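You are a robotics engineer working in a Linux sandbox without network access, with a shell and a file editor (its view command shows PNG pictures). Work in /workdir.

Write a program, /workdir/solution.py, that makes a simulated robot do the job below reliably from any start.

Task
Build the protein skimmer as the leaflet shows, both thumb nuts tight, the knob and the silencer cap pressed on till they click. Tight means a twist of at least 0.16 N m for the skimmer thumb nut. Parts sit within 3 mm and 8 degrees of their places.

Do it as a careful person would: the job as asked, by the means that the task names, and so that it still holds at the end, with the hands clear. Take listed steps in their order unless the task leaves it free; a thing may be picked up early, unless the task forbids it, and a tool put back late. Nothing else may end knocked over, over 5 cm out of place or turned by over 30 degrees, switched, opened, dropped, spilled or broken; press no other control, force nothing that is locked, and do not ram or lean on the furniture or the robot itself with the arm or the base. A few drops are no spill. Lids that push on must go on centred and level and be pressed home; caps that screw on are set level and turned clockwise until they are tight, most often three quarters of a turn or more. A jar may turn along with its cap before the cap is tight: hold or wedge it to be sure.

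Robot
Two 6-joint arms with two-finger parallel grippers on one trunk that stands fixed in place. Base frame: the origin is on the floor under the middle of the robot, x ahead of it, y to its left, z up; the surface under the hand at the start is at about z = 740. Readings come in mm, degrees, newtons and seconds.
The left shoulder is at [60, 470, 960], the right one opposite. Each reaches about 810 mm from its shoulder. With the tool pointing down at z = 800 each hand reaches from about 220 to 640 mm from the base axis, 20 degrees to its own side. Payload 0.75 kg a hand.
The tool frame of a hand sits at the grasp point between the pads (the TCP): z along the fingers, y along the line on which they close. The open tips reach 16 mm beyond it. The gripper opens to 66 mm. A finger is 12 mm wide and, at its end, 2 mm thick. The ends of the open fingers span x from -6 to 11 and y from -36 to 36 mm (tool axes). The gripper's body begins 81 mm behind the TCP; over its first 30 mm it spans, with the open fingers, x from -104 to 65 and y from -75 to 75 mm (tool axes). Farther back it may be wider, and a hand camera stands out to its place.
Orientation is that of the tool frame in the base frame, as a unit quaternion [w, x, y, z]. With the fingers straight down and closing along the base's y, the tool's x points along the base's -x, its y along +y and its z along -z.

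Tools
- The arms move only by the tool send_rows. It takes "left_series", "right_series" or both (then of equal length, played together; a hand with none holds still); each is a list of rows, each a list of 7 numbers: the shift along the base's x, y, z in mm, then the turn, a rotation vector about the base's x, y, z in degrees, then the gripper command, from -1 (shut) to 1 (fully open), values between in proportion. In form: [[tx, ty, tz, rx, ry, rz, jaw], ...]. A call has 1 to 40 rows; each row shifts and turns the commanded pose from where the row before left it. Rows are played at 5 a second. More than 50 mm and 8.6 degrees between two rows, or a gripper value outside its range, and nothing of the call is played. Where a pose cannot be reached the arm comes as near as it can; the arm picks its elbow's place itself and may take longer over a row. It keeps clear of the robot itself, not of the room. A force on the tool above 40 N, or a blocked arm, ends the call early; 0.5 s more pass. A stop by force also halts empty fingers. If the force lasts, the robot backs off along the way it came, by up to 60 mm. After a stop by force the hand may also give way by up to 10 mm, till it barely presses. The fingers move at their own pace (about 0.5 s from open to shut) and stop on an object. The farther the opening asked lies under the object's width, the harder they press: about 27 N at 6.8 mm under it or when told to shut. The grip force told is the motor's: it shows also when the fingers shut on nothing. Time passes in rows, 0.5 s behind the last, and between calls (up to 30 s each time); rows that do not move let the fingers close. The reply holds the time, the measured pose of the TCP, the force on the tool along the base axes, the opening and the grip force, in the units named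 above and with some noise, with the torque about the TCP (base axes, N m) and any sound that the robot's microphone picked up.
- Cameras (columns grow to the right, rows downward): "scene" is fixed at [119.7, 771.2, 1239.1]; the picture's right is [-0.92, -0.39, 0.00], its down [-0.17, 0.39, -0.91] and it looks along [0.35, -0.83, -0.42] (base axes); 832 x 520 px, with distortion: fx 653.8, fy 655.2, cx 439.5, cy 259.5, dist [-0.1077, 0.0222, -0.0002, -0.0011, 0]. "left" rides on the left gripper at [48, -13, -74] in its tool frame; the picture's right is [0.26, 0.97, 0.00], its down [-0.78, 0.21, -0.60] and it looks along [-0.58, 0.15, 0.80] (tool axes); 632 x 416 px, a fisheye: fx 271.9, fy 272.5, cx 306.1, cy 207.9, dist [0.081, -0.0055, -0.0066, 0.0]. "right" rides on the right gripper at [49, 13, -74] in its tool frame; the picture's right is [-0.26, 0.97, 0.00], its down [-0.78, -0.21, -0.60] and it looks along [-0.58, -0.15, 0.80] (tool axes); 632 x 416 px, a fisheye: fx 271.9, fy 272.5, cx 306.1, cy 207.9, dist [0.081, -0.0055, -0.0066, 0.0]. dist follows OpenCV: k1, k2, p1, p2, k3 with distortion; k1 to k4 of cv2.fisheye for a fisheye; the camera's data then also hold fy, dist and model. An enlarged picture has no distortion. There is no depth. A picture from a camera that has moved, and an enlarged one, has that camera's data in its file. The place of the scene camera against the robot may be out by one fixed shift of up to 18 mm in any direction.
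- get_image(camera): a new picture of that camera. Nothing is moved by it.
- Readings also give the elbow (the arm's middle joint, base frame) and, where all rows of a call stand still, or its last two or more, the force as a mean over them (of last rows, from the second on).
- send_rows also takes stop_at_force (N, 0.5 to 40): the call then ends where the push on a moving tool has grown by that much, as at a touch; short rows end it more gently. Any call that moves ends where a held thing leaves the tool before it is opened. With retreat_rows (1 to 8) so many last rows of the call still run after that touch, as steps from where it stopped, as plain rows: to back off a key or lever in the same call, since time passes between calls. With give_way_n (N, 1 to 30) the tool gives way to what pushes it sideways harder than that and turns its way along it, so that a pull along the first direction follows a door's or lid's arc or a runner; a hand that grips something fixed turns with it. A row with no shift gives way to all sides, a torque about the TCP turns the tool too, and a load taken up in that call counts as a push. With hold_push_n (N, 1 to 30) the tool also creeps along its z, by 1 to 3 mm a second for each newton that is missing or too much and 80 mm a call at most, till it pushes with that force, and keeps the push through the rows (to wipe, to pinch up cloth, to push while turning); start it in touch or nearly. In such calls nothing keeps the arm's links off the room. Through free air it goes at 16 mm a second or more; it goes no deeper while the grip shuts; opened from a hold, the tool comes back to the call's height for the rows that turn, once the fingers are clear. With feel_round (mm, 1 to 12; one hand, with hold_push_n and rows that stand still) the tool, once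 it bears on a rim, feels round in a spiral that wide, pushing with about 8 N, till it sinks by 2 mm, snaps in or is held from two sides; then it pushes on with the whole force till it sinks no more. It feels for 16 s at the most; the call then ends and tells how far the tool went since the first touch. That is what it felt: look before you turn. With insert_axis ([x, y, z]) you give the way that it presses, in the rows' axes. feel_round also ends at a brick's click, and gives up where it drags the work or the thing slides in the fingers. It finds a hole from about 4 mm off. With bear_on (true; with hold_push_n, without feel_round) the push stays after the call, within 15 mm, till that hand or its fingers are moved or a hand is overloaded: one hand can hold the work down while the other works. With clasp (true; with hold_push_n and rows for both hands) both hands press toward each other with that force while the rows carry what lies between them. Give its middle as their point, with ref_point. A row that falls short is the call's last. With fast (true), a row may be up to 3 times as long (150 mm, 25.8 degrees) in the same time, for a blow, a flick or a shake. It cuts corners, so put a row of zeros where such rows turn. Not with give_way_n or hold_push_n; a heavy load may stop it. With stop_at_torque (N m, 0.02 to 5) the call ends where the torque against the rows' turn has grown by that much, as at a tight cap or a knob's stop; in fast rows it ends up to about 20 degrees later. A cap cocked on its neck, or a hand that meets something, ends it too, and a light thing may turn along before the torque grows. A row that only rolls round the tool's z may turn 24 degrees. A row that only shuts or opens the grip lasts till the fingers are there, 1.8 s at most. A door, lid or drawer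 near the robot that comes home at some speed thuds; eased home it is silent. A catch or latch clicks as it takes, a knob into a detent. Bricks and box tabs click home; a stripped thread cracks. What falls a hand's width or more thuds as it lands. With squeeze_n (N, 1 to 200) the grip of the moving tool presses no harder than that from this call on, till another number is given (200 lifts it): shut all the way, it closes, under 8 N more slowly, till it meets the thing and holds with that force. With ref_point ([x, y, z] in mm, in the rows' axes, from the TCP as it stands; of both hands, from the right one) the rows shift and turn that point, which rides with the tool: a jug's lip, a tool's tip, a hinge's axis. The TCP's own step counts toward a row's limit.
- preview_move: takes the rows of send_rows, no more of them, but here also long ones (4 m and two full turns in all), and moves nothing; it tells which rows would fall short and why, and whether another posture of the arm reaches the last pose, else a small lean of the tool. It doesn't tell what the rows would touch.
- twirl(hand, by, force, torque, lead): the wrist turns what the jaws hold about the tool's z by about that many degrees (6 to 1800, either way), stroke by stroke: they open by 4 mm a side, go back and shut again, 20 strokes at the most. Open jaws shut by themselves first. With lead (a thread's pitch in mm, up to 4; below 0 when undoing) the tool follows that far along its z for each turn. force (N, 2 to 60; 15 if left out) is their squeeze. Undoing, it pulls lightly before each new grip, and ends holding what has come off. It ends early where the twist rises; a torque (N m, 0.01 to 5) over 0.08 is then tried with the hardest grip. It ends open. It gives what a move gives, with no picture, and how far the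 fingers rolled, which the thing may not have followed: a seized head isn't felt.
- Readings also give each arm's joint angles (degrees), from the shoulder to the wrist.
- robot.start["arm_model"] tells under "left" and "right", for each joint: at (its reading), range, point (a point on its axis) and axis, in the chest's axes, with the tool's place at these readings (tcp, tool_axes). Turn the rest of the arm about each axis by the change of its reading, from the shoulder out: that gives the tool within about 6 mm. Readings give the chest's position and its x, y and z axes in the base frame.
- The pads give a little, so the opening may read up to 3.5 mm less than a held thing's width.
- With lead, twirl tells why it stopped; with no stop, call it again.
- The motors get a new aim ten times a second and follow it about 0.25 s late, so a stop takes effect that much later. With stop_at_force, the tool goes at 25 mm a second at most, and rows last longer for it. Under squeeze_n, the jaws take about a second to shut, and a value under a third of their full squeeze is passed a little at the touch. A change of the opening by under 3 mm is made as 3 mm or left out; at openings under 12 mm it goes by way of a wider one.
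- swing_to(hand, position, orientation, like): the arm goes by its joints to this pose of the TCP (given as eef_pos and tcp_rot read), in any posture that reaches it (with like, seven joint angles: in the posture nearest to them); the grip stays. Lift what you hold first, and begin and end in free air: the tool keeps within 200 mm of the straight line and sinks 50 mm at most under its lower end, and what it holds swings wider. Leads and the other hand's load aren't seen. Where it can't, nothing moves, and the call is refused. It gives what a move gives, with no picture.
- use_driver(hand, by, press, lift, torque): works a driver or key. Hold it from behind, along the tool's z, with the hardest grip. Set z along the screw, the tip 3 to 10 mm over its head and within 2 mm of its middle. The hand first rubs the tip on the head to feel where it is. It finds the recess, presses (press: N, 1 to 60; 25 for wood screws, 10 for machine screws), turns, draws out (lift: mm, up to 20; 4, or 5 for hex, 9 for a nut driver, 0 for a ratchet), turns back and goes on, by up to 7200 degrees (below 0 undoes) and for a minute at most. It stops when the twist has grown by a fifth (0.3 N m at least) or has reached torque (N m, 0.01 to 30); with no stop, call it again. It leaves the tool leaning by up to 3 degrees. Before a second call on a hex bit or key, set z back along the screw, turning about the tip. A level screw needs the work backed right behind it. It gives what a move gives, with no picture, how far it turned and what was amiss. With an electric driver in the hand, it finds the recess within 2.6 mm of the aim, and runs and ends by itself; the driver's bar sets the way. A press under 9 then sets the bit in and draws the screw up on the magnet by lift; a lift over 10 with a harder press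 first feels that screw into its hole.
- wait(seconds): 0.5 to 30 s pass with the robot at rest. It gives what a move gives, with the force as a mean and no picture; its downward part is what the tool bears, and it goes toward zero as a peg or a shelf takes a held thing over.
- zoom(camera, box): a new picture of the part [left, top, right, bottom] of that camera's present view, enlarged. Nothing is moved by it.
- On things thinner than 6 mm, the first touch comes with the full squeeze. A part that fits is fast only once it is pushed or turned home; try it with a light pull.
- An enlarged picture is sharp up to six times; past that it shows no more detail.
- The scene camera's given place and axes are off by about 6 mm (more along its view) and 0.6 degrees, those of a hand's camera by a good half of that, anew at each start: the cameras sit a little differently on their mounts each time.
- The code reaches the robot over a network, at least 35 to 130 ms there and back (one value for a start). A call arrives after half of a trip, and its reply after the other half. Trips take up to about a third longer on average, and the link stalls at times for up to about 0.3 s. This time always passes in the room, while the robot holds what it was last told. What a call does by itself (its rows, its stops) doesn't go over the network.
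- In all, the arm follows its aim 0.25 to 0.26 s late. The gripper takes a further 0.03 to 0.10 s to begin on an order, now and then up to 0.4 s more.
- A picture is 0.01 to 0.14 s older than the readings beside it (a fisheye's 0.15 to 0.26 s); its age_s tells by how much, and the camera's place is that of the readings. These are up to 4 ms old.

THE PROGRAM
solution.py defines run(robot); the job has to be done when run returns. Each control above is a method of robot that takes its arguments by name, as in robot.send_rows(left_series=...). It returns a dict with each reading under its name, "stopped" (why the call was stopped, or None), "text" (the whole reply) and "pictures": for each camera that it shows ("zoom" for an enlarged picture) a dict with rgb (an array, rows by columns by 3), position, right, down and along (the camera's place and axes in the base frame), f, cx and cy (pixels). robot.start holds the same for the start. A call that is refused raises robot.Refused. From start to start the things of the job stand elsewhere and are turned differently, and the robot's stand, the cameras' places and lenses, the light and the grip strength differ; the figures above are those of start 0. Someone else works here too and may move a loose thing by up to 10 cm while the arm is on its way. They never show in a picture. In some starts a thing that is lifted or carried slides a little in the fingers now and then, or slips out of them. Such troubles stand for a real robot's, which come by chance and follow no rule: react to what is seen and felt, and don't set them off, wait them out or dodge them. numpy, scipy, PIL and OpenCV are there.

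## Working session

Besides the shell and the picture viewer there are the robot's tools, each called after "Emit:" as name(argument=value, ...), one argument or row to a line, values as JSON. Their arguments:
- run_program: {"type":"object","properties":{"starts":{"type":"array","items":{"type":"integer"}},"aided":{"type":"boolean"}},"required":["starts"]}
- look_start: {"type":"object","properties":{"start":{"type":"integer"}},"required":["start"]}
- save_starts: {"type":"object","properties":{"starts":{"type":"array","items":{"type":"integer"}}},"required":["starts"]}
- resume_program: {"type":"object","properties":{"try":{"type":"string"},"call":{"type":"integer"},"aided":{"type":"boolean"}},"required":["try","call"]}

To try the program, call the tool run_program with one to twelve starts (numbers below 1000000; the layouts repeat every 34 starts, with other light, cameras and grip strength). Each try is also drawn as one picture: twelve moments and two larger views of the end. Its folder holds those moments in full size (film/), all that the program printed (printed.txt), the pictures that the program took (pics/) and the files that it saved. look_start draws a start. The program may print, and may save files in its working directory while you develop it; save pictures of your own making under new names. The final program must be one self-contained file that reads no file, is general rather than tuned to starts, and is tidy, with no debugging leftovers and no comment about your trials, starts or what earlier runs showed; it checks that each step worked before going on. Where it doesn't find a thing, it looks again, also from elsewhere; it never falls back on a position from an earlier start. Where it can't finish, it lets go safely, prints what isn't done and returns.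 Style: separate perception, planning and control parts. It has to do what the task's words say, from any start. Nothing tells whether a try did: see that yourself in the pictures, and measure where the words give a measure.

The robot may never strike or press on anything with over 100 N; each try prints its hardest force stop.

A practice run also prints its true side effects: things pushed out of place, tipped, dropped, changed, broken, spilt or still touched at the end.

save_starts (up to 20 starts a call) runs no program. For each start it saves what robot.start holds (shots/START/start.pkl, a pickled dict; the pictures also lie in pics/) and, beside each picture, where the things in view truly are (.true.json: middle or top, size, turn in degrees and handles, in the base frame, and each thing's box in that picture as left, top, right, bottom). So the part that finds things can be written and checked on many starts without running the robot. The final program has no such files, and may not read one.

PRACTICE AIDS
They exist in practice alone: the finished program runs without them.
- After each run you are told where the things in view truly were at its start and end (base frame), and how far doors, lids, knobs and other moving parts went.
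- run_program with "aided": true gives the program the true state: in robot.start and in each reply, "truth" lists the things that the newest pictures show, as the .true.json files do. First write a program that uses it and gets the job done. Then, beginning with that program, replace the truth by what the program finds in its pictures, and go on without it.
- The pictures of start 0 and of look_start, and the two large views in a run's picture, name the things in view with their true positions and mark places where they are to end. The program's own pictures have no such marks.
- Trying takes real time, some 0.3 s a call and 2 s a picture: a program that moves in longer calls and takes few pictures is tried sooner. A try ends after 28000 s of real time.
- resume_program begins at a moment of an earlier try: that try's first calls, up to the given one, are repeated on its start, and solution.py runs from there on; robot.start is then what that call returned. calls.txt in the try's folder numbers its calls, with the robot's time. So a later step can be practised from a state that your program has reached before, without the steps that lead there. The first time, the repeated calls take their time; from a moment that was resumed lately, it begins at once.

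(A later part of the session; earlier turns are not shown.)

```bash
cd /workdir && cat src/f_find.py
```

```text
# ======================================================================
# Perception: finding things anywhere on the table
# ======================================================================

YAWS = np.radians(np.arange(0, 360, 6))


class View:
    """A picture that is kept, with its camera's pose and the part of it that the fingers leave free."""

    def __init__(self, camera, picture):
        self.picture, self.back = picture, inv(camera.frame.T)
        self.fingers = (fingers(camera.arm.width), self.back @ camera.arm.T, True)
        self.free = np.pad(np.ones(picture.size[::-1] - 6, np.uint8), 3)
        self.free = self.without(apply(camera.arm.T, blade.corners) for blade in self.fingers[0][::3])

    def without(self, bodies):
        """The free pixels that none of some bodies covers; each is given by points of the room."""
        free = self.free.copy()
        for points in bodies:
            seen = apply(self.back, points)
            if seen[:, 2].min() > 5:
                hull = cv2.convexHull(self.picture.project(seen).astype(np.int32))
                cv2.polylines(cv2.fillConvexPoly(free, hull, 0), [hull], True, 0, 7)
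        return free

    def evidence(self):
        """For each material, how much each pixel looks like a thing made of it; glass shows as thin bluish lines."""
        image = self.picture.level(1.0)
        like = likeness(image)
        evidence = (like + 1 - like[..., TABLE, None]) / 2
        blueness = np.log(image + 0.03) @ np.array([-0.5, -0.5, 1], np.float32)
        lines = cv2.morphologyEx(blueness, cv2.MORPH_TOPHAT, np.ones((21, 21)))
        evidence[..., GLASS] = ramp(lines, 0.015, 0.07) * ramp(image.min(-1), 0.25, 0.4)
        evidence[..., TABLE], evidence[..., ANY] = like[..., TABLE], 1 - like[..., TABLE]
        return (255 * evidence).astype(np.uint8)

    def plain(self):
        """The pixels outside all wide patches that are not table: there, the leaflet's print could pass for a faint part."""
        width = self.picture.size.max() // 6
        cores = cv2.blur(np.pad(self.evidence[..., ANY], width, "edge"), (width, width)) > 0.85 * 255
        return 1 - cv2.dilate(cores.astype(np.uint8), np.ones((width, width)))[width:-width, width:-width]


class Chart:
    """Views laid over one another as a map from above."""

    CELL = 1.5
    CORNER, CELLS = np.array([150.0, -720.0]), (480, 960)

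    def __init__(self, world, views):
        self.world, self.views = world, views

    def layer(self, material, height, known=()):
        """The mean evidence for a material at a height over the table, leaving out what known things cover."""
        plane = np.array([[self.CELL, 0, self.CORNER[0]], [0, self.CELL, self.CORNER[1]], [0, 0, TABLE_Z + height], [0, 0, 1]])
        total, count = np.zeros((2, *self.CELLS[::-1]), np.float32)
        bodies = [apply(thing.T, solid.surface(10.0)) for thing in known for solid in thing.solids]
        for view in self.views:
            f, (cx, cy) = view.picture.f, view.picture.centre
            onto = np.array([[f, 0, cx], [0, f, cy], [0, 0, 1]]) @ view.back[:3] @ plane
            free = view.without(bodies).astype(np.float32) * (view.plain if material in (GLASS, ANY) else 1)
            for sums, image in ((total, view.evidence[..., material] * free / 255), (count, free)):
                sums += cv2.warpPerspective(image, onto, self.CELLS, flags=cv2.INTER_LINEAR | cv2.WARP_INVERSE_MAP)
        return total / np.maximum(count, 1)

    def table(self):
        """As much of the table top as has been seen."""
        green = cv2.erode((self.layer(TABLE, 0) > 0.7).astype(np.uint8), np.ones((5, 5)))
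        largest = max(cv2.findContours(green, cv2.RETR_EXTERNAL, cv2.CHAIN_APPROX_SIMPLE)[0], key=cv2.contourArea)
        return table_top(cv2.approxPolyDP(cv2.convexHull(largest), 3, True)[:, 0] * self.CELL + self.CORNER)

    def guesses(self, thing, most=4):
        """Poses, clear of all that is located, at which the chart looks most like a standing thing seen from above."""
        body = thing.solids[0]
        height = body.a[body.a[:, 0] > 0.9 * body.radius, 1].max() if thing.round else body.high[2]
        known = [other for other in self.world.located() if other.kind not in RIDERS or body.material in (WOOD, GLASS)]
        cells = self.cells(np.linalg.norm(thing.corners[:, :2], axis=1).max()) + (height - 1) * EZ
        footprints = ((resting(thing.kind, 0, yaw=yaw), body.distance(cells @ rot_z(yaw)))
                      for yaw in ([0] if thing.round else YAWS))
        return self.matches(self.layer(body.material, height, known), footprints, 60)[:most]

    def fallen_guesses(self, thing, tilt):
        """Poses at which a fallen part would best account for a patch that is neither table nor a known thing."""
        rest = resting(thing.kind, tilt)
        points = apply(rest, cloud(thing.kind))
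        shadow = Block(ANY, [(x, y, z) for x, y in cv2.approxPolyDP(cv2.convexHull(np.float32(points[:, :2])), 0.5, True)[:, 0]
                             for z in (-50, 50)])
        cells, yaws = self.cells(np.linalg.norm(points[:, :2], axis=1).max()), YAWS if tilt < 180 else [0]
        footprints = ((resting(thing.kind, tilt, yaw=yaw), shadow.distance(cells @ rot_z(yaw))) for yaw in yaws)
        layer = self.layer(ANY, points[:, 2].mean() - TABLE_Z, self.world.located())
        guesses = self.matches(layer, footprints, 27)[:12]
        return [(match, T) for match, T in guesses if match > 0.75 * guesses[0][0]]

    def cells(self, radius):
        """The middles of the cells of a square that reaches well round a circle."""
        half = int(radius / self.CELL) + 8
        return lattice([0], *[np.arange(-half, half + 1) * self.CELL] * 2)[:, ::-1]

    def matches(self, layer, footprints, least_turn):
        """Distinct poses at which footprints stand out in a layer, the best first.

        A footprint is a pose over the chart's origin, and each cell's distance from the outline."""
        peaks, distinct = [], []
        for T, gap in footprints:
            gap = gap.reshape(math.isqrt(len(gap)), -1)
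            inside, around = gap < 0, (gap > 1.5) & (gap < 9)
            match = cv2.filter2D(layer, -1, inside / inside.sum() - around / around.sum())
            for _ in range(4):
                _, value, _, cell = cv2.minMaxLoc(match)
                peaks.append((value, shifted(T, [*np.multiply(cell, self.CELL) + self.CORNER, 0])))
                cv2.circle(match, cell, 20, -1, -1)
        apart = spreads(30, 30, least_turn, least_turn)
        for value, T in sorted(peaks, key=lambda peak: -peak[0]):
            if value > 0.15 and all(norm(twist_between(T, other) / apart) > 1 for _, other in distinct):
                distinct.append((value, T))
        return distinct

    def test(self, solids, T, spread):
        """Fits a shape in the views that show it best; gives how well it suits them, and its mean pose."""
        shown = []
        for view in self.views:
            pixels = view.picture.project(apply(view.back @ T, surface(solids, 12.0)))
            free = view.free * view.plain if solids[0].material == GLASS else view.free
            free = free[tuple(pixels[view.picture.contains(pixels)].astype(int).T[::-1])]
            shown.append(free.sum() / len(pixels) + 0.01 * view.picture.f / norm((view.back @ T)[:3, 3]))
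        qualities, twists = [], []
        for k in np.argsort(shown)[::-1][:3]:
            if shown[k] > max(0.5, max(shown) - 0.25):
                view = self.views[k]
                axes = both_parts(view.back[:3, :3])
                others = [(thing.solids, view.back @ thing.T, True) for thing in self.world.located()
                          if norm((thing.T - T)[:2, 3]) < 200]
                fit = Fit(view.picture, solids, view.back @ T, axes * spread ** 2 @ axes.T,
                          [(self.world.table, view.back, True), view.fingers, *others]).run()
                qualities.append(fit.quality * (fit.count > 20) + 1e-6)
                twists.append(twist_between(T, inv(view.back) @ fit.T))
        if not qualities:
            return 0.0, T
        return np.mean(qualities), nudged(T, np.average(twists, 0, np.square(qualities)) * (spread > spreads(0, 1, 1, 0)))

    def rests(self, thing):
        """Poses in which a thing may rest, on the table or on what stands there, each with its spread and its credit."""
        for tilt in thing.tilts:
            for match, T in self.fallen_guesses(thing, tilt) if tilt else self.guesses(thing):
                if self.world.inland(T[None, :3, 3])[0] > -15:
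                    spread = thing.standing_spread(3, T) * ([1.3, 1.3, 1, 1, 1, 3.5] if tilt else 1)
                    yield T, spread, 0.3 * match - 0.1 * (tilt > 0)
                if thing.round and not (tilt or thing.glassy) and self.world.thing_under(T[:3, 3], thing.radius - 3):
                    for height in (8, 16):
                        yield raised(T, height), spreads(3, 2.5, 50 / thing.height, 0), 0.3 * match

    def find(self, thing):
        """Locates a thing that rests on the table or on another thing, if the views show it."""
        riders = {self.world.things[name]: at for name, at in RIDERS.get(thing.kind, {}).items()}
        solids = thing.solids + [Lathe(solid.material, solid.a + [0, at[2]], at) for rider, at in riders.items()
                                 for solid in rider.solids]
        best, estimate = 0.42 if thing.glassy else 0.62, self.world.estimate
        found = None
        for T, spread, credit in self.rests(thing):
            quality, T = self.test(solids, T, np.maximum(spread, spreads(2.5, 1, 0.2, 0)))
            log('  guess', thing.name, '%.2f/%.2f' % (quality, credit / 0.3), T[:3, 3], '%.0f' % (yaw_of(T) / DEG), 'tilt %.0f to %.0f' % (tilt_of(T) / DEG, math.atan2(T[1, 2], T[0, 2]) / DEG))  #D
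            if quality + credit > best:
                best, found = quality + credit, (T, spread)
        if found:
            estimate.put(thing.frame, None, *found)
            thing.located = True
            for rider, at in riders.items():
                estimate.put(rider.frame, thing.frame, pose(at), spreads(1.5, 0.2, 0.5, 0))
                rider.located = True
```

```bash
cd /workdir && cat src/k_job.py
```

```text
# ======================================================================
# Control: looking round
# ======================================================================

FINDING_ORDER = ("base", "seal board", "pipe stand", "cone plate", "cup lid", "bubble plate", "collection cup", "pump",
                 "knob", "silencer cap", "first nut", "second nut", "silencer", "foam", "large seal", "small seal",
                 "body tube", "neck tube")
SURVEYS = ([(360, 450), (600, 450), (480, 360), (600, 270), (600, 90), (480, 180), (360, 90), (360, 270)],
           [(330, 360), (480, 520), (680, 380), (480, 270), (640, 180), (480, 40), (330, 0), (330, 180)])
TOLERANCES = np.array([3, 3, 8])
VANTAGES = ((390, 0, 0), (330, 0.7, -1), (330, -0.6, 1), (360, 0.35, 0.8), (360, -0.3, -0.8))


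class Scout:
    """Takes the hands' cameras to where they find things."""

    def __init__(self, world, hands):
        self.world, self.hands, self.estimate = world, hands, world.estimate

    def overlook(self, arm, point, vantage):
        """Brings a camera over a point, if that can be done."""
        distance, around, roll = vantage
        q = overlook(arm, point, distance, around * arm.sign, roll * arm.sign)
        if q is None:
            return False
        if not self.world.held_by(arm):
            arm.opening = Arm.OPEN
        try:
            self.hands.travel(arm, arm.pose_at(q))
        except Trouble:
            return False
        return True

    def cameras_over(self, point, most=3):
        """One after the other, cameras that have just been brought over a point."""
        arms = sorted(self.world.arms, key=lambda arm: norm(point - arm.origin))
        visits = (self.world.eyes[arm] for arm in arms for vantage in VANTAGES if self.overlook(arm, point, vantage))
        return itertools.islice(visits, most)

    def cameras_beside(self, point, radius):
        """One after the other, the two cameras, each just brought to where it sees a point from the side."""
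        for arm in self.world.arms:
            self.hands.go_home(arm)
            yield from self.hands.watch(arm, point, radius)[1:]

    def view(self, camera, point, half):
        return View(camera, self.world.picture(camera, point + lattice((-half, half), (-half, half), [0])))

    def calibrate(self):
        """Finds the base, and learns the errors of both arms by looking at it from several sides."""
        base, middle = self.world.things["base"], np.array([480, 0, TABLE_Z])
        for arm in self.world.arms:
            arm.anchor()
        for arm in self.world.arms:
            self.hands.go_home(arm)
            self.find_fingers(arm)
        if not any(self.find_base(camera, self.view(camera, middle, 200)) for camera in self.cameras_over(middle, 8)):
            raise Trouble("the base is not found")
        for arm in self.world.arms:
            sightings = (vantage for vantage in VANTAGES if self.overlook(arm, base.T[:3, 3] + 50 * EZ, vantage)
                         and self.world.look(self.world.eyes[arm], base, least=0.4))
            if len(list(itertools.islice(sightings, 4))) < 2:
                raise Trouble(f"the {arm.side} camera does not make out the base")
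            self.hands.go_home(arm)
            log('offsets', arm.joints.offsets / DEG)  #D

    def find_fingers(self, arm):
        """Learns how a camera sits on its hand; the wrist rolls till the fingers show against a plain ground."""
        fits = []
        for roll in (0, 0.5, -0.5, -1):
            if not fits or self.hands.go(arm, home_posture(arm) + [0, 0, 0, 0, 0, roll * arm.sign]):
                fits.append(self.world.fit_fingers(arm))
            if fits[-1].quality > 0.91:
                break
        self.world.accept(self.world.eyes[arm], max(fits, key=lambda fit: fit.quality), arm.tool)

    def find_base(self, camera, view):
        """Locates the base with a camera whose errors are not known yet."""
        base, fits = self.world.things["base"], []
        for _, T in Chart(self.world, [view]).guesses(base):
            self.estimate.put(base.frame, None, T, base.standing_spread(15))
            fits.append((self.world.fit(camera, view.picture, base.solids, base.frame), T))
        fit, T = max(fits, key=lambda entry: entry[0].quality, default=(None, None))
        if fit and fit.quality > 0.42:
            self.estimate.put(base.frame, None, T, base.standing_spread(60))
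            self.world.accept(camera, fit, base.frame)
            base.located = True
        return base.located

    def missing(self):
        return [thing.name for thing in self.world.things.values() if not thing.located]

    def find_missing(self, views):
        """Locates what some views show of the missing things; gives whether none is missing now."""
        for name in FINDING_ORDER:
            if not self.world.things[name].located:
                Chart(self.world, views).find(self.world.things[name])
        return not self.missing()

    def survey(self):
        """Looks over the whole table, if need be twice, till nothing is missing."""
        views = []
        for points, vantage in zip(SURVEYS, VANTAGES[::3]):
            for arm in self.world.arms:
                for point in np.array([(x, y * arm.sign, TABLE_Z) for x, y in points]):
                    if self.overlook(arm, point, vantage):
                        views.append(self.view(self.world.eyes[arm], point, 165))
            self.world.table = Chart(self.world, views).table()
            if self.find_missing(views):
                return
        raise Lost(f"not found: {', '.join(self.missing())}")

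    def sees(self, thing):
        """Whether a thing shows about where it is thought to be."""
        self.world.jostle(thing, 20)
        return any(self.world.look(camera, thing, least=0.36 if thing.glassy else 0.45)
                   for camera in self.cameras_over(thing.T[:3, 3], 2))

    def check_skimmer(self, doubted):
        """Locates the base anew with all that is on it, but not by a part that is in doubt; it may have been moved."""
        base = self.world.things["base"]
        mark = self.world.marks(doubted, base)[0]
        self.estimate.loosen(base.frame, spreads(35, 0, 0, 10))
        around = base.T[:3, 3] + lattice((-170, 170), (-170, 170), [40])
        if not any(self.world.look(camera, mark, around=around, least=0.4) for camera in self.cameras_over(mark.T[:3, 3], 5)):
            self.search(base)
        self.world.jostle(base, 5)

    def inspect(self):
        """Measures what shows of the built skimmer anew from two sides; gives the steps whose parts are out of place."""
        base, parts = self.world.things["base"], [self.world.things[step.part] for step in LEAFLET]
        shown = [part for step, part in zip(LEAFLET, parts) if step.finish != "slip on"]
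        for part in shown:
            self.estimate.loosen(part.frame, spreads(0.5, 0.5, min(2, 60 / part.height), 0))
        for camera in self.cameras_beside(base.T[:3, 3] + 170 * EZ, 60):
            self.world.look(camera, base, *shown[:3], least=0.4)
            self.world.look(camera, *shown[3:], around=base.T[:3, 3] + lattice((-70, 70), (-70, 70), (125, 265)), least=0.4)
        log('INSPECT', *['%s %.1f/%.1f/%.0f' % (s.part, *misfit(p, self.world.things[s.host].T @ pose(s.seat))) for s, p in zip(LEAFLET, parts)])  #D
        return [step for step, part in zip(LEAFLET, parts)
                if np.any(misfit(part, self.world.things[step.host].T @ pose(step.seat)) > TOLERANCES)]

    def finds_at_seat(self, step):
        """Looks for a part all along the way into its seat; a seal may also hang askew on the rim."""
        part, host = self.world.things[step.part], self.world.things[step.host]
        reach, views = part.radius + 25, []
        around = apply(host.T, step.seat + lattice((-reach, reach), (-reach, reach), (-15, step.gates[0] + part.height)))
        for camera in self.cameras_beside(apply(host.T, step.seat + step.gates[0] * EZ), part.radius):
            self.world.look(camera, *self.world.marks(part, host))
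            views.append(View(camera, self.world.picture(camera, around)))
        seat, chart = host.T @ pose(step.seat), Chart(self.world, views)
        guesses = [raised(seat, up) for up in np.linspace(0, step.gates[0], int(step.gates[0] / 9) + 2)]
        if step.finish == "slip on":
            guesses += [seat @ pose((step.gates[0] - 4) * EZ, rot_z(spin) @ rot_y(tilt * DEG))
                        for tilt, spins in ((22, SPINS[::12]), (46, SPINS[::6])) for spin in spins]
        spread = spreads(2, 3, min(60 / part.height, 8), 0)
        quality, T = max((chart.test(part.solids, T, spread) for T in guesses), key=lambda tested: tested[0])
        log('  at seat', part.name, '%.2f' % quality, np.array(misfit(SimpleNamespace(T=T, round=True), seat)))  #D
        if quality > (0.38 if part.glassy else 0.48):
            self.estimate.put(part.frame, host.frame, inv(host.T) @ T, spread / 2)
            part.located = True
            return True
        return False

    def search(self, thing):
        """Looks for a thing round where it last was, and then everywhere."""
        self.world.lose(thing)
        point, views = thing.T[:3, 3], []
        for camera in self.cameras_over(point):
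            views.append(self.view(camera, point, 165))
            if self.find_missing(views):
                return
        self.survey()


# ======================================================================
# The job
# ======================================================================

class Job:
    ATTEMPTS = 12

    def __init__(self, world):
        self.world, self.things = world, world.things
        self.planner = Planner(world)
        self.hands = Hands(world, self.planner)
        self.scout = Scout(world, self.hands)
        self.left = list(LEAFLET)

    def run(self):
        self.scout.calibrate()
        self.scout.survey()
        checkpoint(self.world, 'surveyed')  #D
        self.make_room()
        self.build(LEAFLET)
        self.left = self.scout.inspect()

    def build(self, steps):
        self.planner.reserved = [(self.things["base"], self.things["base"].T)]
        for step in steps:
            checkpoint(self.world, '%d %s' % (LEAFLET.index(step), step.part))  #D
            if step.part == "first nut":
                self.pair_nuts(self.things["base"].T)
            self.insist(self.things[step.part], lambda: self.advance(step), step)
            self.left.remove(step)
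        checkpoint(self.world, 'end')  #D

    def insist(self, thing, advance, step=None):
        """Repeats the next thing to do for a part till it is done, and sets right what goes wrong on the way."""
        upset, attempts = False, 0
        while attempts < self.ATTEMPTS:
            attempts += 1
            try:
                if upset:
                    self.recover(thing, step)
                    upset = False
                if advance():
                    return
            except Trouble as trouble:
                print(f"{trouble}; looking again")
                log('TROUBLE', trouble)  #D
                upset, attempts = True, attempts + 5 * isinstance(trouble, Lost)
        raise Trouble(f"the {thing.name} could not be put in its place")

    def recover(self, thing, step):
        """Gets the hands clear, and finds out where the skimmer and a part are now."""
        arm = self.world.holder(thing)
        if arm and not grips(arm, thing):
            self.world.lose(thing)
            arm = None
        for each in self.world.arms:
            self.hands.back_off(each)
        if arm:
            self.world.slipped(arm, thing, 4)
        if thing is not self.things["base"]:
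            self.scout.check_skimmer(thing)
        if not arm:
            at_seat = step and norm((thing.T[:3, 3] - apply(self.things[step.host].T, step.seat))[:2]) < 50
            if not (self.scout.finds_at_seat(step) if at_seat else thing.located and self.scout.sees(thing)):
                self.scout.search(thing)
            self.stand_up(thing)

    def stand_up(self, thing):
        """Puts a part that has fallen over back on its foot, if it can stand by itself."""
        for _ in range(3):
            if thing.steady and thing.kind in FALLEN_TILTS and toppled(thing.T):
                self.shift(thing, lambda: self.planner.righting(thing))

    def take(self, thing, carry):
        if carry.arm is None:
            hindrance = self.planner.hindrance(thing)
            if hindrance:
                self.set_aside(hindrance, away_from=thing)
            raise Trouble(f"no hand could get at the {thing.name}")
        self.hands.pick(thing, carry)

    def shift(self, thing, plan):
        """Carries a part to another place on the table."""
        if not self.world.holder(thing):
            self.take(thing, plan())
        self.hands.set_down(thing)
        return True

    def set_aside(self, thing, away_from=None):
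        self.insist(thing, lambda: self.shift(thing, lambda: self.planner.aside(thing, away_from)))

    def make_room(self):
        """Brings the base to where both hands work well.

        Loose parts are first cleared from there, and those that need an upright hand go to the arm that will fit them."""
        base, place = self.things["base"], self.planner.work_place()
        if place is None:
            raise Trouble("there is no place for the base within reach")
        log('place', place[:2, 3], '%.0f' % (yaw_of(place) / DEG), 'from', base.T[:2, 3], '%.0f' % (yaw_of(base.T) / DEG))  #D
        self.planner.reserved = [(base, place)]
        for thing in self.planner.in_the_way(place):
            if thing.kind != "thumb nut":
                self.set_aside(thing)
        for nut, stud in self.pair_nuts(place):
            arm = self.planner.nearest_arm(stud)
            if arm is not self.planner.nearest_arm(nut.T[:3, 3]) or nut in self.planner.in_the_way(place):
                self.hand_over(nut, arm)
        ring, neck = self.things["small seal"], apply(place, LEAFLET[0].seat)
        if norm((neck - self.planner.nearest_arm(ring.T[:3, 3]).origin)[:2]) > UPRIGHT_REACH:
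            self.hand_over(ring, self.planner.nearest_arm(neck))
        for thing in self.planner.in_the_way(place):
            self.set_aside(thing)
        if norm(twist_between(base.T, place) / spreads(8, 8, 5, 5)) > 1:
            self.insist(base, lambda: self.shift(base, lambda: self.planner.carry(base, base.T, place)))

    def pair_nuts(self, place):
        """Gives each stud of the base at a place the nut that lies on its side."""
        first, second, studs = self.things["first nut"], self.things["second nut"], apply(place, STUDS)
        if (studs[0] - studs[1])[1] * (first.T - second.T)[1, 3] < 0:
            first.name, second.name = second.name, first.name
            self.things.update({nut.name: nut for nut in (first, second)})
        return zip((self.things["first nut"], self.things["second nut"]), studs)

    def hand_over(self, part, arm):
        """Passes a part to an arm's side as far as that can be done; on the way it may rest where the base is to stand."""
        def hop():
            if not self.world.holder(part):
                carry = self.planner.route(part, place)[0]
                if carry.arm is None:
                    return True
                self.hands.pick(part, carry)
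            self.hands.set_down(part)
            return norm((part.T - place)[:2, 3]) < 15

        place, reserved = self.planner.handy_place(part, arm), self.planner.reserved
        if place is not None:
            self.planner.reserved = []
            self.insist(part, hop)
            self.planner.reserved = reserved

    def advance(self, step):
        """Does what a part needs next; gives True once it is seen to sit fast in its place."""
        part, host = self.things[step.part], self.things[step.host]
        _, height, tilt = misfit(part, host.T @ pose(step.seat))
        if part.frame.parent is not host.frame:
            self.bring(step)
        elif self.astray(step):
            self.set_right(step)
        elif step.finish == "screw":
            if part.secured:
                return True
            self.hands.screw(step)
        elif not part.secured or height > np.clip(0.8 + 0.25 * part.pushes, 1.4, 2.7) or tilt > 6:
            self.hands.push(step)
        else:
            return True
        return False

    def astray(self, step):
        """Whether a part that was let go at its seat lies neither squarely over it nor in it."""
        part, seat = self.things[step.part], self.things[step.host].T @ pose(step.seat)
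        level, _, tilt = misfit(part, seat)
        return not ((level < 2.2 and tilt < 7) or lodged(part, seat, step))

    def set_right(self, step):
        """Mends a part that lies astray. Lifted, it could take its host along: so that comes last, after a second look."""
        level, height, _ = misfit(self.things[step.part], self.things[step.host].T @ pose(step.seat))
        caught = step.finish == "slip on" and level < 6 and height < step.gates[0] - 0.5
        if not (caught and self.hands.straighten(step)):
            self.scout.finds_at_seat(step)
            if self.astray(step):
                self.bring(step)

    def bring(self, step):
        """Takes a part from where it is to its seat, passing it on over the table where one grasp will not do."""
        part, host = self.things[step.part], self.things[step.host]
        low = step.gates[0] - 2 if step.finish == "slip on" else 0
        goal, rise = raised(pose(step.seat), low), step.gates[0] + HOVER - low
        if self.world.holder(part):
            self.reconsider(part, host.T @ goal, rise)
        while not self.world.holder(part):
            carry, arrives = self.planner.route(part, host.T @ goal, rise, [0] if step.finish == "screw" else None)
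            self.take(part, carry)
            if not arrives:
                self.set_aside(part)
        self.hands.fit(step)

    def reconsider(self, part, goal, rise):
        """Plans anew for a part that is still held after a failure; a grasp that is unfit, or keeps failing, is given up."""
        goal = self.planner.as_held(part, goal, rise)
        part.retries += 1
        log('reconsider', part.name, goal is not None, part.retries)  #D
        if part.steady and (goal is None or part.retries % 3 == 0):
            self.put_away(self.world.holder(part))
        elif goal is not None:
            part.goal = goal

    def put_away(self, arm):
        """Stands whatever a hand still holds on the table."""
        for thing in self.world.held_by(arm):
            place = self.planner.unload(thing)
            if place is None:
                raise Trouble(f"there is no free place for the {thing.name}")
            thing.goal = place
            self.hands.set_down(thing, by_feel=True)

    def park(self):
        """Leaves both hands empty and clear of the work, as far as that can be done."""
        for action, arm in itertools.product((self.hands.back_off, self.put_away, self.hands.go_home), self.world.arms):
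            try:
                action(arm)
            except (Trouble, arm.robot.Refused) as trouble:
                print(trouble)


def run(robot):
    job = Job(World(robot))
    try:
        job.run()
    except (Trouble, robot.Refused) as trouble:
        print(f"Giving up: {trouble}")
    job.park()
    print(f"Not done: {', '.join(step.part for step in job.left)}" if job.left else "The skimmer is built.")
```

```bash
cd /workdir && cat src/j_work.py
```

```text
# ======================================================================
# Control: taking parts, fitting them and pressing them home
# ======================================================================

HOVER, PECKS = 14.0, 14
VAR = [0.5, 0]  #D
STROKE, TIGHT = 156 * DEG, 0.18


def misfit(part, goal):
    """How far a part is from a pose: sideways and upward in mm, and its tilt in degrees."""
    offset = apply(inv(goal), part.T[:3, 3])
    turn = 0 if part.round else abs(wrap(yaw_of(part.T) - yaw_of(goal)))
    return norm(offset[:2]) + 50 * turn, offset[2], angle_between(part.T[:3, 2], goal[:3, 2]) / DEG


def lodged(part, seat, step):
    """Whether a part lies so deep all round that it must be in its last gate."""
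    level, height, tilt = misfit(part, seat)
    return level < 6 and -5 < height + part.radius * math.sin(tilt * DEG) < step.gates[-1] - FINISHES[step.finish].hold


def grips(arm, thing):
    """Whether the fingers stand as far apart as they do on a part."""
    width = GRIPS[thing.kind].width
    return max(width - (12 if thing.kind == "foam" else 4.5), 1.5) < arm.width < width + 1.5


def round_about(T):
    """Poses that the tool passes when it rolls once round."""
    return [spun(T, angle) for angle in SPINS[::9]]


def turn_path(arm, centre, angle):
    """Joint angles that take the tool clockwise round an upright axis."""
    axis, angles = pose(centre), np.linspace(0, angle, int(angle / (8 * DEG)) + 2)[1:]
    path = [arm.solve(spun(axis, -a) @ inv(axis) @ arm.T, limits=False) for a in angles]
    if any(q is None for q in path):
        raise Trouble(f"the {arm.side} arm cannot reach round the nut")
    return path


def tool_for(thing, T, up=0.0):
    """Where the tool must be for the part that it holds to stand at a pose."""
    return raised(T, up) @ inv(thing.frame.local)


class Insertion:
    """A held part finds its way through the gates of its seat."""

    def __init__(self, world, step):
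        self.world, self.step, self.finish = world, step, FINISHES[step.finish]
        self.part, self.host = world.things[step.part], world.things[step.host]
        self.arm = world.holder(self.part)
        self.spin = self.part.round * (yaw_of(self.part.goal) - yaw_of(self.host.T))
        self.cameras = [world.eyes[self.arm]]

    @property
    def seat(self):
        return self.host.T @ pose(self.step.seat, rot_z(self.spin))

    def tool(self, up, aside=(0, 0)):
        return tool_for(self.part, self.seat @ pose([*aside, up]))

    def poses(self):
        """Poses of the tool for which the other arm must leave room."""
        if self.step.finish == "screw":
            return round_about(self.tool(0))
        return [self.tool(self.step.gates[0] - 3 if self.step.finish == "slip on" else 0)]

    def offset(self):
        return apply(inv(self.seat), self.part.T[:3, 3])

    def measure(self, gate, slip):
        self.world.slipped(self.arm, self.part, slip)
        self.world.jostle(self.host, 1)
        self.world.measure(self.cameras, self.part, self.host, apply(self.seat, gate * EZ))
        log('  measured', self.offset(), 'tilt %.1f' % misfit(self.part, self.seat)[2], 'F', self.arm.force)  #D

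    def peck(self, gate, aside):
        """Comes down on the opening once; gives where the part landed."""
        arm, seal = self.arm, self.step.finish == "slip on"
        arm.move(self.tool(gate + 4, aside), 4)
        arm.settle(self.tool(gate + 2.5, aside), 0.8, 2, 3)
        log('  aligned', aside, self.offset())  #D
        arm.move(self.tool(gate - 1.5, aside), 1.3)
        landed = self.offset()[:2]
        log('  landed', self.offset(), arm.force)  #D
        for push in (1, 3 if seal else 6):
            if (seal or self.offset()[2] > gate - self.finish.depth) and norm(self.offset()[:2] - aside) < 2:
                arm.move(self.tool(self.offset()[2] - 2, aside), 1.0, push=push)
                log('  pushed', push, self.offset(), arm.force)  #D
        return landed

    def inside(self, gate, landed, count):
        """Whether the part is in a gate after so many pecks; it is measured if it has sunk, and now and then besides."""
        if self.offset()[2] < gate - self.finish.depth or count % 2:
            self.measure(gate, 0.8)
        level, height, tilt = misfit(self.part, self.seat)
        return level < self.finish.leeway and tilt < 1.2 * self.finish.leeway + 1 and height < gate - self.finish.depth

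    def reach(self):
        return self.finish.leeway - 0.3

    def enter(self, gate):
        """Pecks where the opening most likely is, till the part is in it."""
        places = lattice(*[np.arange(-3, 3.1, 0.25)] * 2)
        places = places[np.linalg.norm(places, axis=1) < self.reach()]
        belief, drift = np.exp(-(places ** 2).sum(1) / 1.3), np.zeros(2)
        for count in range(PECKS):
            aside = places[belief.argmax()] - drift
            landed = self.peck(gate, aside)
            if self.inside(gate, landed, count):
                return
            if self.offset()[2] > gate - self.finish.depth:
                belief *= 1 - 0.8 * np.exp(-((places - landed) ** 2).sum(1) / 1.3)
            drift += (np.clip(landed - aside, -2, 2) - drift) / min(count + 2, 4)
        raise Trouble(f"the {self.part.name} does not go in")


class InsertionOnLooseTube(Insertion):
    """A loose tube tilts under a seal that rests on its rim, so only pictures tell whether the two are in line."""

    def reach(self):
        return 0.1

    def inside(self, gate, landed, count):
        tube, upright = self.host.frame, self.host.frame.local[:3, :3]
        if norm(landed) > 1.3 + 0.07 * count and count % 3 < 2:
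            return False
        self.world.estimate.loosen(tube, spreads(tilt=0.7))
        self.measure(gate, 0.8)
        level, height, tilt = misfit(self.part, self.seat)
        log('  tube', twist_between(pose((0, 0, 36), upright), tube.local) / U6, 'level %.2f' % level)  #D
        self.world.estimate.put(tube, tube.parent, pose(tube.local[:3, 3], upright), spreads(0.25, 0.15, 0.15, 0))
        return level < 0.75 + 0.05 * count and height < gate + 0.3 and tilt < 4 + 0.3 * count


def insertion(world, step):
    return (InsertionOnLooseTube if step.loose_host else Insertion)(world, step)


class Hands:
    def __init__(self, world, planner):
        self.world, self.planner, self.estimate = world, planner, world.estimate

    def go(self, arm, q):
        """Goes to a posture, if there is a free way."""
        stations = None if q is None else self.planner.way(arm, q)
        if stations is not None:
            arm.swing(*stations)
        return stations is not None

    def go_home(self, arm):
        """Sends an arm home, after the other one if that bars its way."""
        other = self.world.other(arm)
        if not (self.go(arm, home_posture(arm)) or self.go(other, home_posture(other)) and self.go(arm, home_posture(arm))):
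            raise Trouble(f"the {arm.side} arm finds no free way back")

    def travel(self, arm, T, *later):
        """Goes to a pose, first sending the other arm home if it is in the way there or at some later poses."""
        q = arm.solve(T, limits=False)
        if q is None or np.any(np.abs(q) > JOINT_ENDS):
            raise Trouble(f"the {arm.side} arm cannot reach there")
        if self.planner.crowded(arm, [T, *later]) or not self.go(arm, q):
            self.go_home(self.world.other(arm))
            if not self.go(arm, q):
                raise Trouble(f"the {arm.side} arm finds no free way")

    def watch(self, arm, point, radius, *poses):
        """The cameras for work at a point, after the free hand has gone where it sees that point."""
        other = self.world.other(arm)
        postures = [q for q in (arm.angles, *(arm.solve(T, limits=False) for T in poses)) if q is not None]
        other.opening = Arm.OPEN
        for q in self.planner.viewpoints(other, point, postures, hidden_by=arm.bodies(arm.angles, arm.width), radius=radius)[:3]:
            if self.go(other, q):
                return [self.world.eyes[arm], self.world.eyes[other]]
        if not self.go(other, home_posture(other)) and self.planner.crowded(arm, poses):
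            raise Trouble(f"the {other.side} arm is in the way")
        return [self.world.eyes[arm]]

    def back_off(self, arm):
        """Lifts a hand, with what it holds, straight up till it is above all that stands near."""
        held = self.world.held_by(arm)
        arm.relax()
        if not held and arm.width > arm.opening + 2:
            arm.grip(min(arm.width + 10, Arm.OPEN))
        lowest = min([apply(arm.T, PADS)] + [thing.T[:3, 3] for thing in held], key=lambda point: point[2])
        near = Obstacles.of_things(self.planner.standing()).near(lowest, 45).points
        rise = max(near[:, 2].max(initial=TABLE_Z + 40) + 20 - lowest[2], 10)
        arm.follow(climb(arm.angles, forward(arm.angles)[2, 3] + rise, 8))

    def pick(self, thing, carry):
        arm, grip = carry.arm, GRIPS[thing.kind]
        log('pick', thing.name, arm.side, 'lean %.0f cost %.1f' % (math.degrees(math.atan2(-carry.grasp[2, 0], -carry.grasp[2, 2])), carry.cost))  #D
        self.reach(arm, thing, carry.grasp, open_width(thing))
        self.take_hold(arm, thing, carry.goal)
        arm.move(raised(arm.T, grip.lift), 7)

    def take_hold(self, arm, thing, goal):
        self.close_on(arm, thing)
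        thing.goal = goal
        self.estimate.attach(thing.frame, arm.tool)
        self.estimate.loosen(thing.frame, spreads(0.8, 0.5, 1.5, 1.5), arm.T @ pose(PADS))
        arm.load = GRIPS[thing.kind].weight

    def close_on(self, arm, thing):
        arm.squeeze(GRIPS[thing.kind].force)
        log('  width', arm.width)  #D
        if not grips(arm, thing):
            arm.grip(min(max(open_width(thing), arm.width + 10), Arm.OPEN))
            raise Trouble(f"the {thing.name} is not between the fingers")

    def reach(self, arm, thing, G, opening):
        """Makes sure from above that a part is where it should be, and lowers the fingers to a pose in its axes."""
        above = approach_height(thing, thing.T, G)
        arm.opening = max(opening, 45)
        self.travel(arm, over_grasp(thing.T, G, above), thing.T @ G)
        self.world.jostle(thing, 5)
        if not self.world.look(self.world.eyes[arm], thing):
            raise Trouble(f"the {thing.name} is not where it was")
        arm.opening = opening
        arm.move(over_grasp(thing.T, G, above - 17), 6)
        arm.settle(over_grasp(thing.T, G, above - 17), 1.5, 3)
        arm.move(thing.T @ G, 8)
        arm.settle(thing.T @ G, 0.7, 0.4 if GRIPS[thing.kind].wall else 0.8)
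        log('  at', twist_between(thing.T @ G, arm.T) / U6)  #D
        if norm(twist_between(thing.T @ G, arm.T)[:3]) > 3:
            raise Trouble(f"the fingers met something at the {thing.name}")

    def feel_held(self, arm, thing, slip):
        self.world.slipped(arm, thing, slip)
        if not grips(arm, thing):
            raise Trouble(f"the {thing.name} has left the fingers")

    def measure_held(self, arm, thing, slip):
        self.feel_held(arm, thing, slip)
        if not self.world.look(self.world.eyes[arm], thing, least=0.2 if thing.glassy else 0.3):
            raise Trouble(f"the {thing.name} is not seen in the fingers")

    def set_down(self, thing, by_feel=False):
        """Stands the held part on the table; if the base has swung in the fingers, the table lays it flat again."""
        arm, goal = self.world.holder(thing), thing.goal
        check = self.feel_held if by_feel or thing.kind == "base" else self.measure_held
        check(arm, thing, 1)
        self.travel(arm, tool_for(thing, goal, 25), tool_for(thing, goal))
        check(arm, thing, 1.5)
        arm.move(tool_for(thing, goal, 4), 8)
        arm.move(tool_for(thing, goal, -1), 2)
        self.release(arm, thing)
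        tilt, yaw = round(tilt_of(goal) / DEG), math.atan2(thing.T[1, 2], thing.T[0, 2])
        rest = resting(thing.kind, tilt, thing.T[:2, 3], yaw if 0 < tilt < 180 else yaw_of(thing.T))
        self.estimate.put(thing.frame, None, rest, thing.standing_spread(3, rest))
        if not self.world.look(self.world.eyes[arm], thing):
            raise Trouble(f"the {thing.name} does not stand where it was set down")

    def release(self, arm, thing, onto=None):
        """Opens the fingers, and rises straight over where they held a part."""
        if arm.push > 3 or arm.load:
            arm.load = 0.0
            arm.relax()
        self.estimate.attach(thing.frame, onto and onto.frame)
        clear = raised(arm.T, max(approach_height(thing, thing.T, inv(thing.T) @ arm.T), 25))
        arm.grip(open_width(thing))
        arm.move(clear, 8)

    def fit(self, step):
        """Brings the held part to its seat, and lets go of it there."""
        way_in = insertion(self.world, step)
        arm, part, host, tool, first = way_in.arm, way_in.part, way_in.host, way_in.tool, step.gates[0]
        self.measure_held(arm, part, 1)
        self.travel(arm, tool(first + HOVER))
        way_in.cameras = self.watch(arm, apply(way_in.seat, first * EZ), part.radius, *way_in.poses())
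        self.world.jostle(host, 3)
        clicks = self.world.clicks()
        try:
            for gate in step.gates:
                self.sink(arm, tool(gate + HOVER), 0, 10, near=5)
                way_in.measure(gate, 1.5 if gate == first else 0.5)
                if VAR[1]: break  #D
                way_in.enter(gate)
            if step.finish == "screw":
                self.stroke(arm, part.T[:3, 3])
            elif step.finish != "slip on":
                self.sink(arm, tool(0), 0 if part.kind == "foam" else 5, 25 if step.finish == "press" else 15)
        except Trouble:
            log('  in fit:', traceback.format_exc().split('\n')[-2])  #D
            if not lodged(part, way_in.seat, step):
                raise
        part.secured = step.finish == "set" or (step.finish == "click" and self.world.clicks() > clicks)
        if VAR[1]: arm.move(tool(step.gates[0] + 2), 2); arm.settle(tool(step.gates[0] + 1, VAR[1]), 0.5, 1); VAR[1] = 0  #D
        self.leave(arm, step, way_in.cameras)

    def put_in_line(self, step, height):
        """A part that was pushed stands in line with its seat and not below it, however the push has bent the arm."""
        part, host = self.world.things[step.part], self.world.things[step.host]
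        seat = pose(step.seat, rot_z(yaw_of(part.T) - yaw_of(host.T)))
        self.estimate.put(part.frame, host.frame, raised(seat, max(height, 0)), spreads(0.5, 1.5, min(2, 60 / part.height), 0))

    def leave(self, arm, step, cameras):
        """Lets go of a part at its seat, and measures how it has come to rest."""
        part, host = self.world.things[step.part], self.world.things[step.host]
        self.release(arm, part, host)
        part.pushes = 0
        if step.finish == "slip on":
            self.estimate.put(part.frame, host.frame, raised(pose(step.seat), step.gates[0] - 2), spreads(0.7, 2, 5, 0))
        elif step.finish == "press":
            self.put_in_line(step, misfit(part, host.T @ pose(step.seat))[1])
        self.world.jostle(part, 6)
        self.world.measure(cameras, part, host, apply(host.T, step.seat))
        log('FITTED', part.name, apply(inv(host.T @ pose(step.seat)), part.T[:3, 3]), 'tilt %.1f' % misfit(part, host.T)[2], part.secured)  #D

    def straighten(self, step):
        """Takes hold of a seal that hangs askew on the rim and turns it level there; gives whether a hand could."""
        part, host = self.world.things[step.part], self.world.things[step.host]
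        rim = raised(host.T @ pose(step.seat), step.gates[0] + (1 if step.loose_host else -1.5))
        level = pose(rim[:3, 3], turn_onto(part.T[:3, 2], rim[:3, 2]) @ part.T[:3, :3])
        _, arm, G, level = self.planner.levelling(part, level)
        if arm is None:
            return False
        log('straighten', part.name, arm.side)  #D
        on_host = inv(host.T) @ level
        self.travel(arm, over_grasp(part.T, G, approach_height(part, part.T, G)), part.T @ G, level @ G)
        cameras = self.watch(arm, part.T[:3, 3], part.radius, part.T @ G, level @ G, raised(level @ G, 25))
        self.reach(arm, part, G, open_width(part))
        self.take_hold(arm, part, host.T @ on_host)
        pulled = shifted(part.goal, 1.5 * unit((apply(arm.T, PADS) - part.T[:3, 3]) * [1, 1, 0]))
        start, twist = part.T, twist_between(part.T, pulled)
        poses = [tool_for(part, nudged(start, twist * share)) for share in np.linspace(0, 1, 9)]
        arm.follow([q for A, B in zip(poses, poses[1:]) for q in arm.straight(A, B, 3)])
        log('  levelled', apply(inv(host.T @ pose(step.seat)), part.T[:3, 3]), arm.force)  #D
        way_in = insertion(self.world, step)
        way_in.cameras = cameras
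        way_in.measure(step.gates[0], 2)
        if step.loose_host or norm(way_in.offset()[:2]) > 1.7:
            way_in.enter(step.gates[0])
        else:
            arm.move(raised(poses[-1], -1), 1.0, push=2)
        self.leave(arm, step, cameras)
        return True

    def sink(self, arm, T, least, most, near=0.7):
        """Goes down to a pose, pushing harder while it is held back, and ends with the least force or with a click."""
        push, stride, drift, clicks = 0.0, 6.0, np.zeros(2), self.world.clicks()
        for _ in range(40):
            left = arm.T[2, 3] - T[2, 3]
            if self.world.clicks() > clicks or push > most or (left < near + arm.push / 15 and arm.push >= least) or left < -3:
                break
            step = np.clip(left, 0.8, stride)
            arm.move(shifted(T, [*-drift, left - step]), min(2.6, step / 2), push=push)
            drift = np.clip(0.8 * drift + 0.4 * (arm.T - T)[:2, 3], -1.5, 1.5)
            log('  sink', push, arm.T[:3, 3] - T[:3, 3], arm.force)  #D
            if left < 1.5 or arm.T[2, 3] - T[2, 3] > left - 0.5 * step:
                push, stride = push + 5, 2.0
            else:
                stride = min(2 * stride, 4 if push else 10)
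        if arm.push:
            arm.relax()

    def push(self, step):
        """Pushes a part down to its seat with the fingertips."""
        part, host = self.world.things[step.part], self.world.things[step.host]
        seat = pose(step.seat, rot_z(yaw_of(part.T) - yaw_of(host.T)))
        _, arm, G, _ = self.planner.push(part, host.T @ seat)
        if arm is None:
            raise Trouble(f"no hand can push the {part.name}")
        proud = misfit(part, host.T @ seat)[1]
        log('push', part.name, arm.side, 'lean %.0f' % math.degrees(math.atan2(-G[2, 0], -G[2, 2])))  #D
        arm.opening, top = ledge(part)
        self.travel(arm, raised(host.T @ seat @ G, proud + 22), host.T @ seat @ G)
        cameras = self.watch(arm, part.T[:3, 3], part.radius, host.T @ seat @ G)
        arm.move(raised(host.T @ seat @ G, proud + 5), 6)
        self.world.measure(cameras, part, host, part.T[:3, 3])
        astray = apply(part.T, top * EZ) - apply(host.T @ seat, top * EZ)
        aim = shifted(host.T @ seat @ G, np.clip(astray * [1, 1, 0] * (1 + part.pushes % 3) / 2, -1.5, 1.5))
        arm.settle(raised(aim, proud + 2.5), 0.4, 1)
        clicks, (least, most) = self.world.clicks(), FINISHES[step.finish].forces
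        try:
            self.sink(arm, aim, min(least + 5 * part.pushes, most), most)
        except Stopped:
            log('  in push: stopped')  #D
            arm.relax()
        pushed_to = (arm.T @ inv(G))[2, 3] - (host.T @ seat)[2, 3]
        part.secured |= self.world.clicks() > clicks if step.finish == "click" else abs(pushed_to) < 3
        part.pushes += 1
        self.put_in_line(step, pushed_to)
        arm.move(raised(host.T @ seat @ G, proud + 24), 8)
        self.world.jostle(part, 5)
        self.world.measure(cameras, part, host, part.T[:3, 3])
        log('PUSHED', part.name, apply(inv(host.T @ seat), part.T[:3, 3]), 'tilt %.1f' % misfit(part, host.T @ seat)[2], part.secured, 'to %.1f' % pushed_to)  #D

    def stroke(self, arm, stud):
        """Turns a held nut clockwise as far as the wrist goes; gives False if a rising twist stopped it."""
        try:
            arm.follow(turn_path(arm, stud, max(STROKE - arm.angles[5], 0)), push=2, stop_at_torque=0.14)
        except Stopped:
            return False
        return True

    def screw(self, step):
        """Runs a nut down its stud, stroke by stroke, and twists it tight."""
        nut, base = self.world.things[step.part], self.world.things[step.host]

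        def first_grasp(arm):
            return pose(nut.T[:3, 3]) @ grasp(nut, arm.azimuth(nut.T[:3, 3]) + STROKE, 0)

        def grip_anew():
            """Lets go, measures the nut and takes it with the wrist turned back; gives its height over the seat."""
            arm.grip(open_width(nut))
            arm.relax()
            self.estimate.loosen(nut.frame, spreads(0, 1))
            self.world.jostle(base, 10)
            self.world.measure(cameras, nut, base, nut.T[:3, 3])
            log('  nut', nut.frame.local[:3, 3], base.T[:2, 3], '%.1f' % (yaw_of(base.T) / DEG), np.array(idle))  #D
            arm.swing(arm.solve(first_grasp(arm), limits=False))
            arm.settle(first_grasp(arm), 0.7, 0.8)
            self.close_on(arm, nut)
            return misfit(nut, base.T @ pose(step.seat))[1]

        arm = min(self.world.arms, key=lambda arm: posture_cost(arm.solve(raised(first_grasp(arm), 30))))
        log('screw', nut.name, arm.side)  #D
        arm.opening = open_width(nut)
        self.travel(arm, raised(first_grasp(arm), 30), *round_about(first_grasp(arm)))
        cameras = self.watch(arm, nut.T[:3, 3], nut.radius, *round_about(first_grasp(arm)))
        arm.follow(turn_path(arm, nut.T[:3, 3], 30 * DEG))
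        idle = [arm.torque[2]]
        self.reach(arm, nut, inv(nut.T) @ first_grasp(arm), open_width(nut))
        self.close_on(arm, nut)
        for _ in range(12):
            free = self.stroke(arm, nut.T[:3, 3])
            idle += [arm.torque[2]] * free
            if grip_anew() < 2 and not free:
                twists = []
                while len(twists) < 4 and sum(twist > TIGHT for twist in twists) < 2:
                    arm.follow(turn_path(arm, nut.T[:3, 3], 15 * DEG), push=3)
                    twists.append(arm.torque[2] - np.median(idle))
                log('  twists', np.array(twists), arm.width)  #D
                nut.secured = max(twists) > TIGHT
            if nut.secured:
                break
        self.release(arm, nut, base)
        self.world.jostle(base, 10)
        self.world.measure(cameras, nut, base, nut.T[:3, 3])
```

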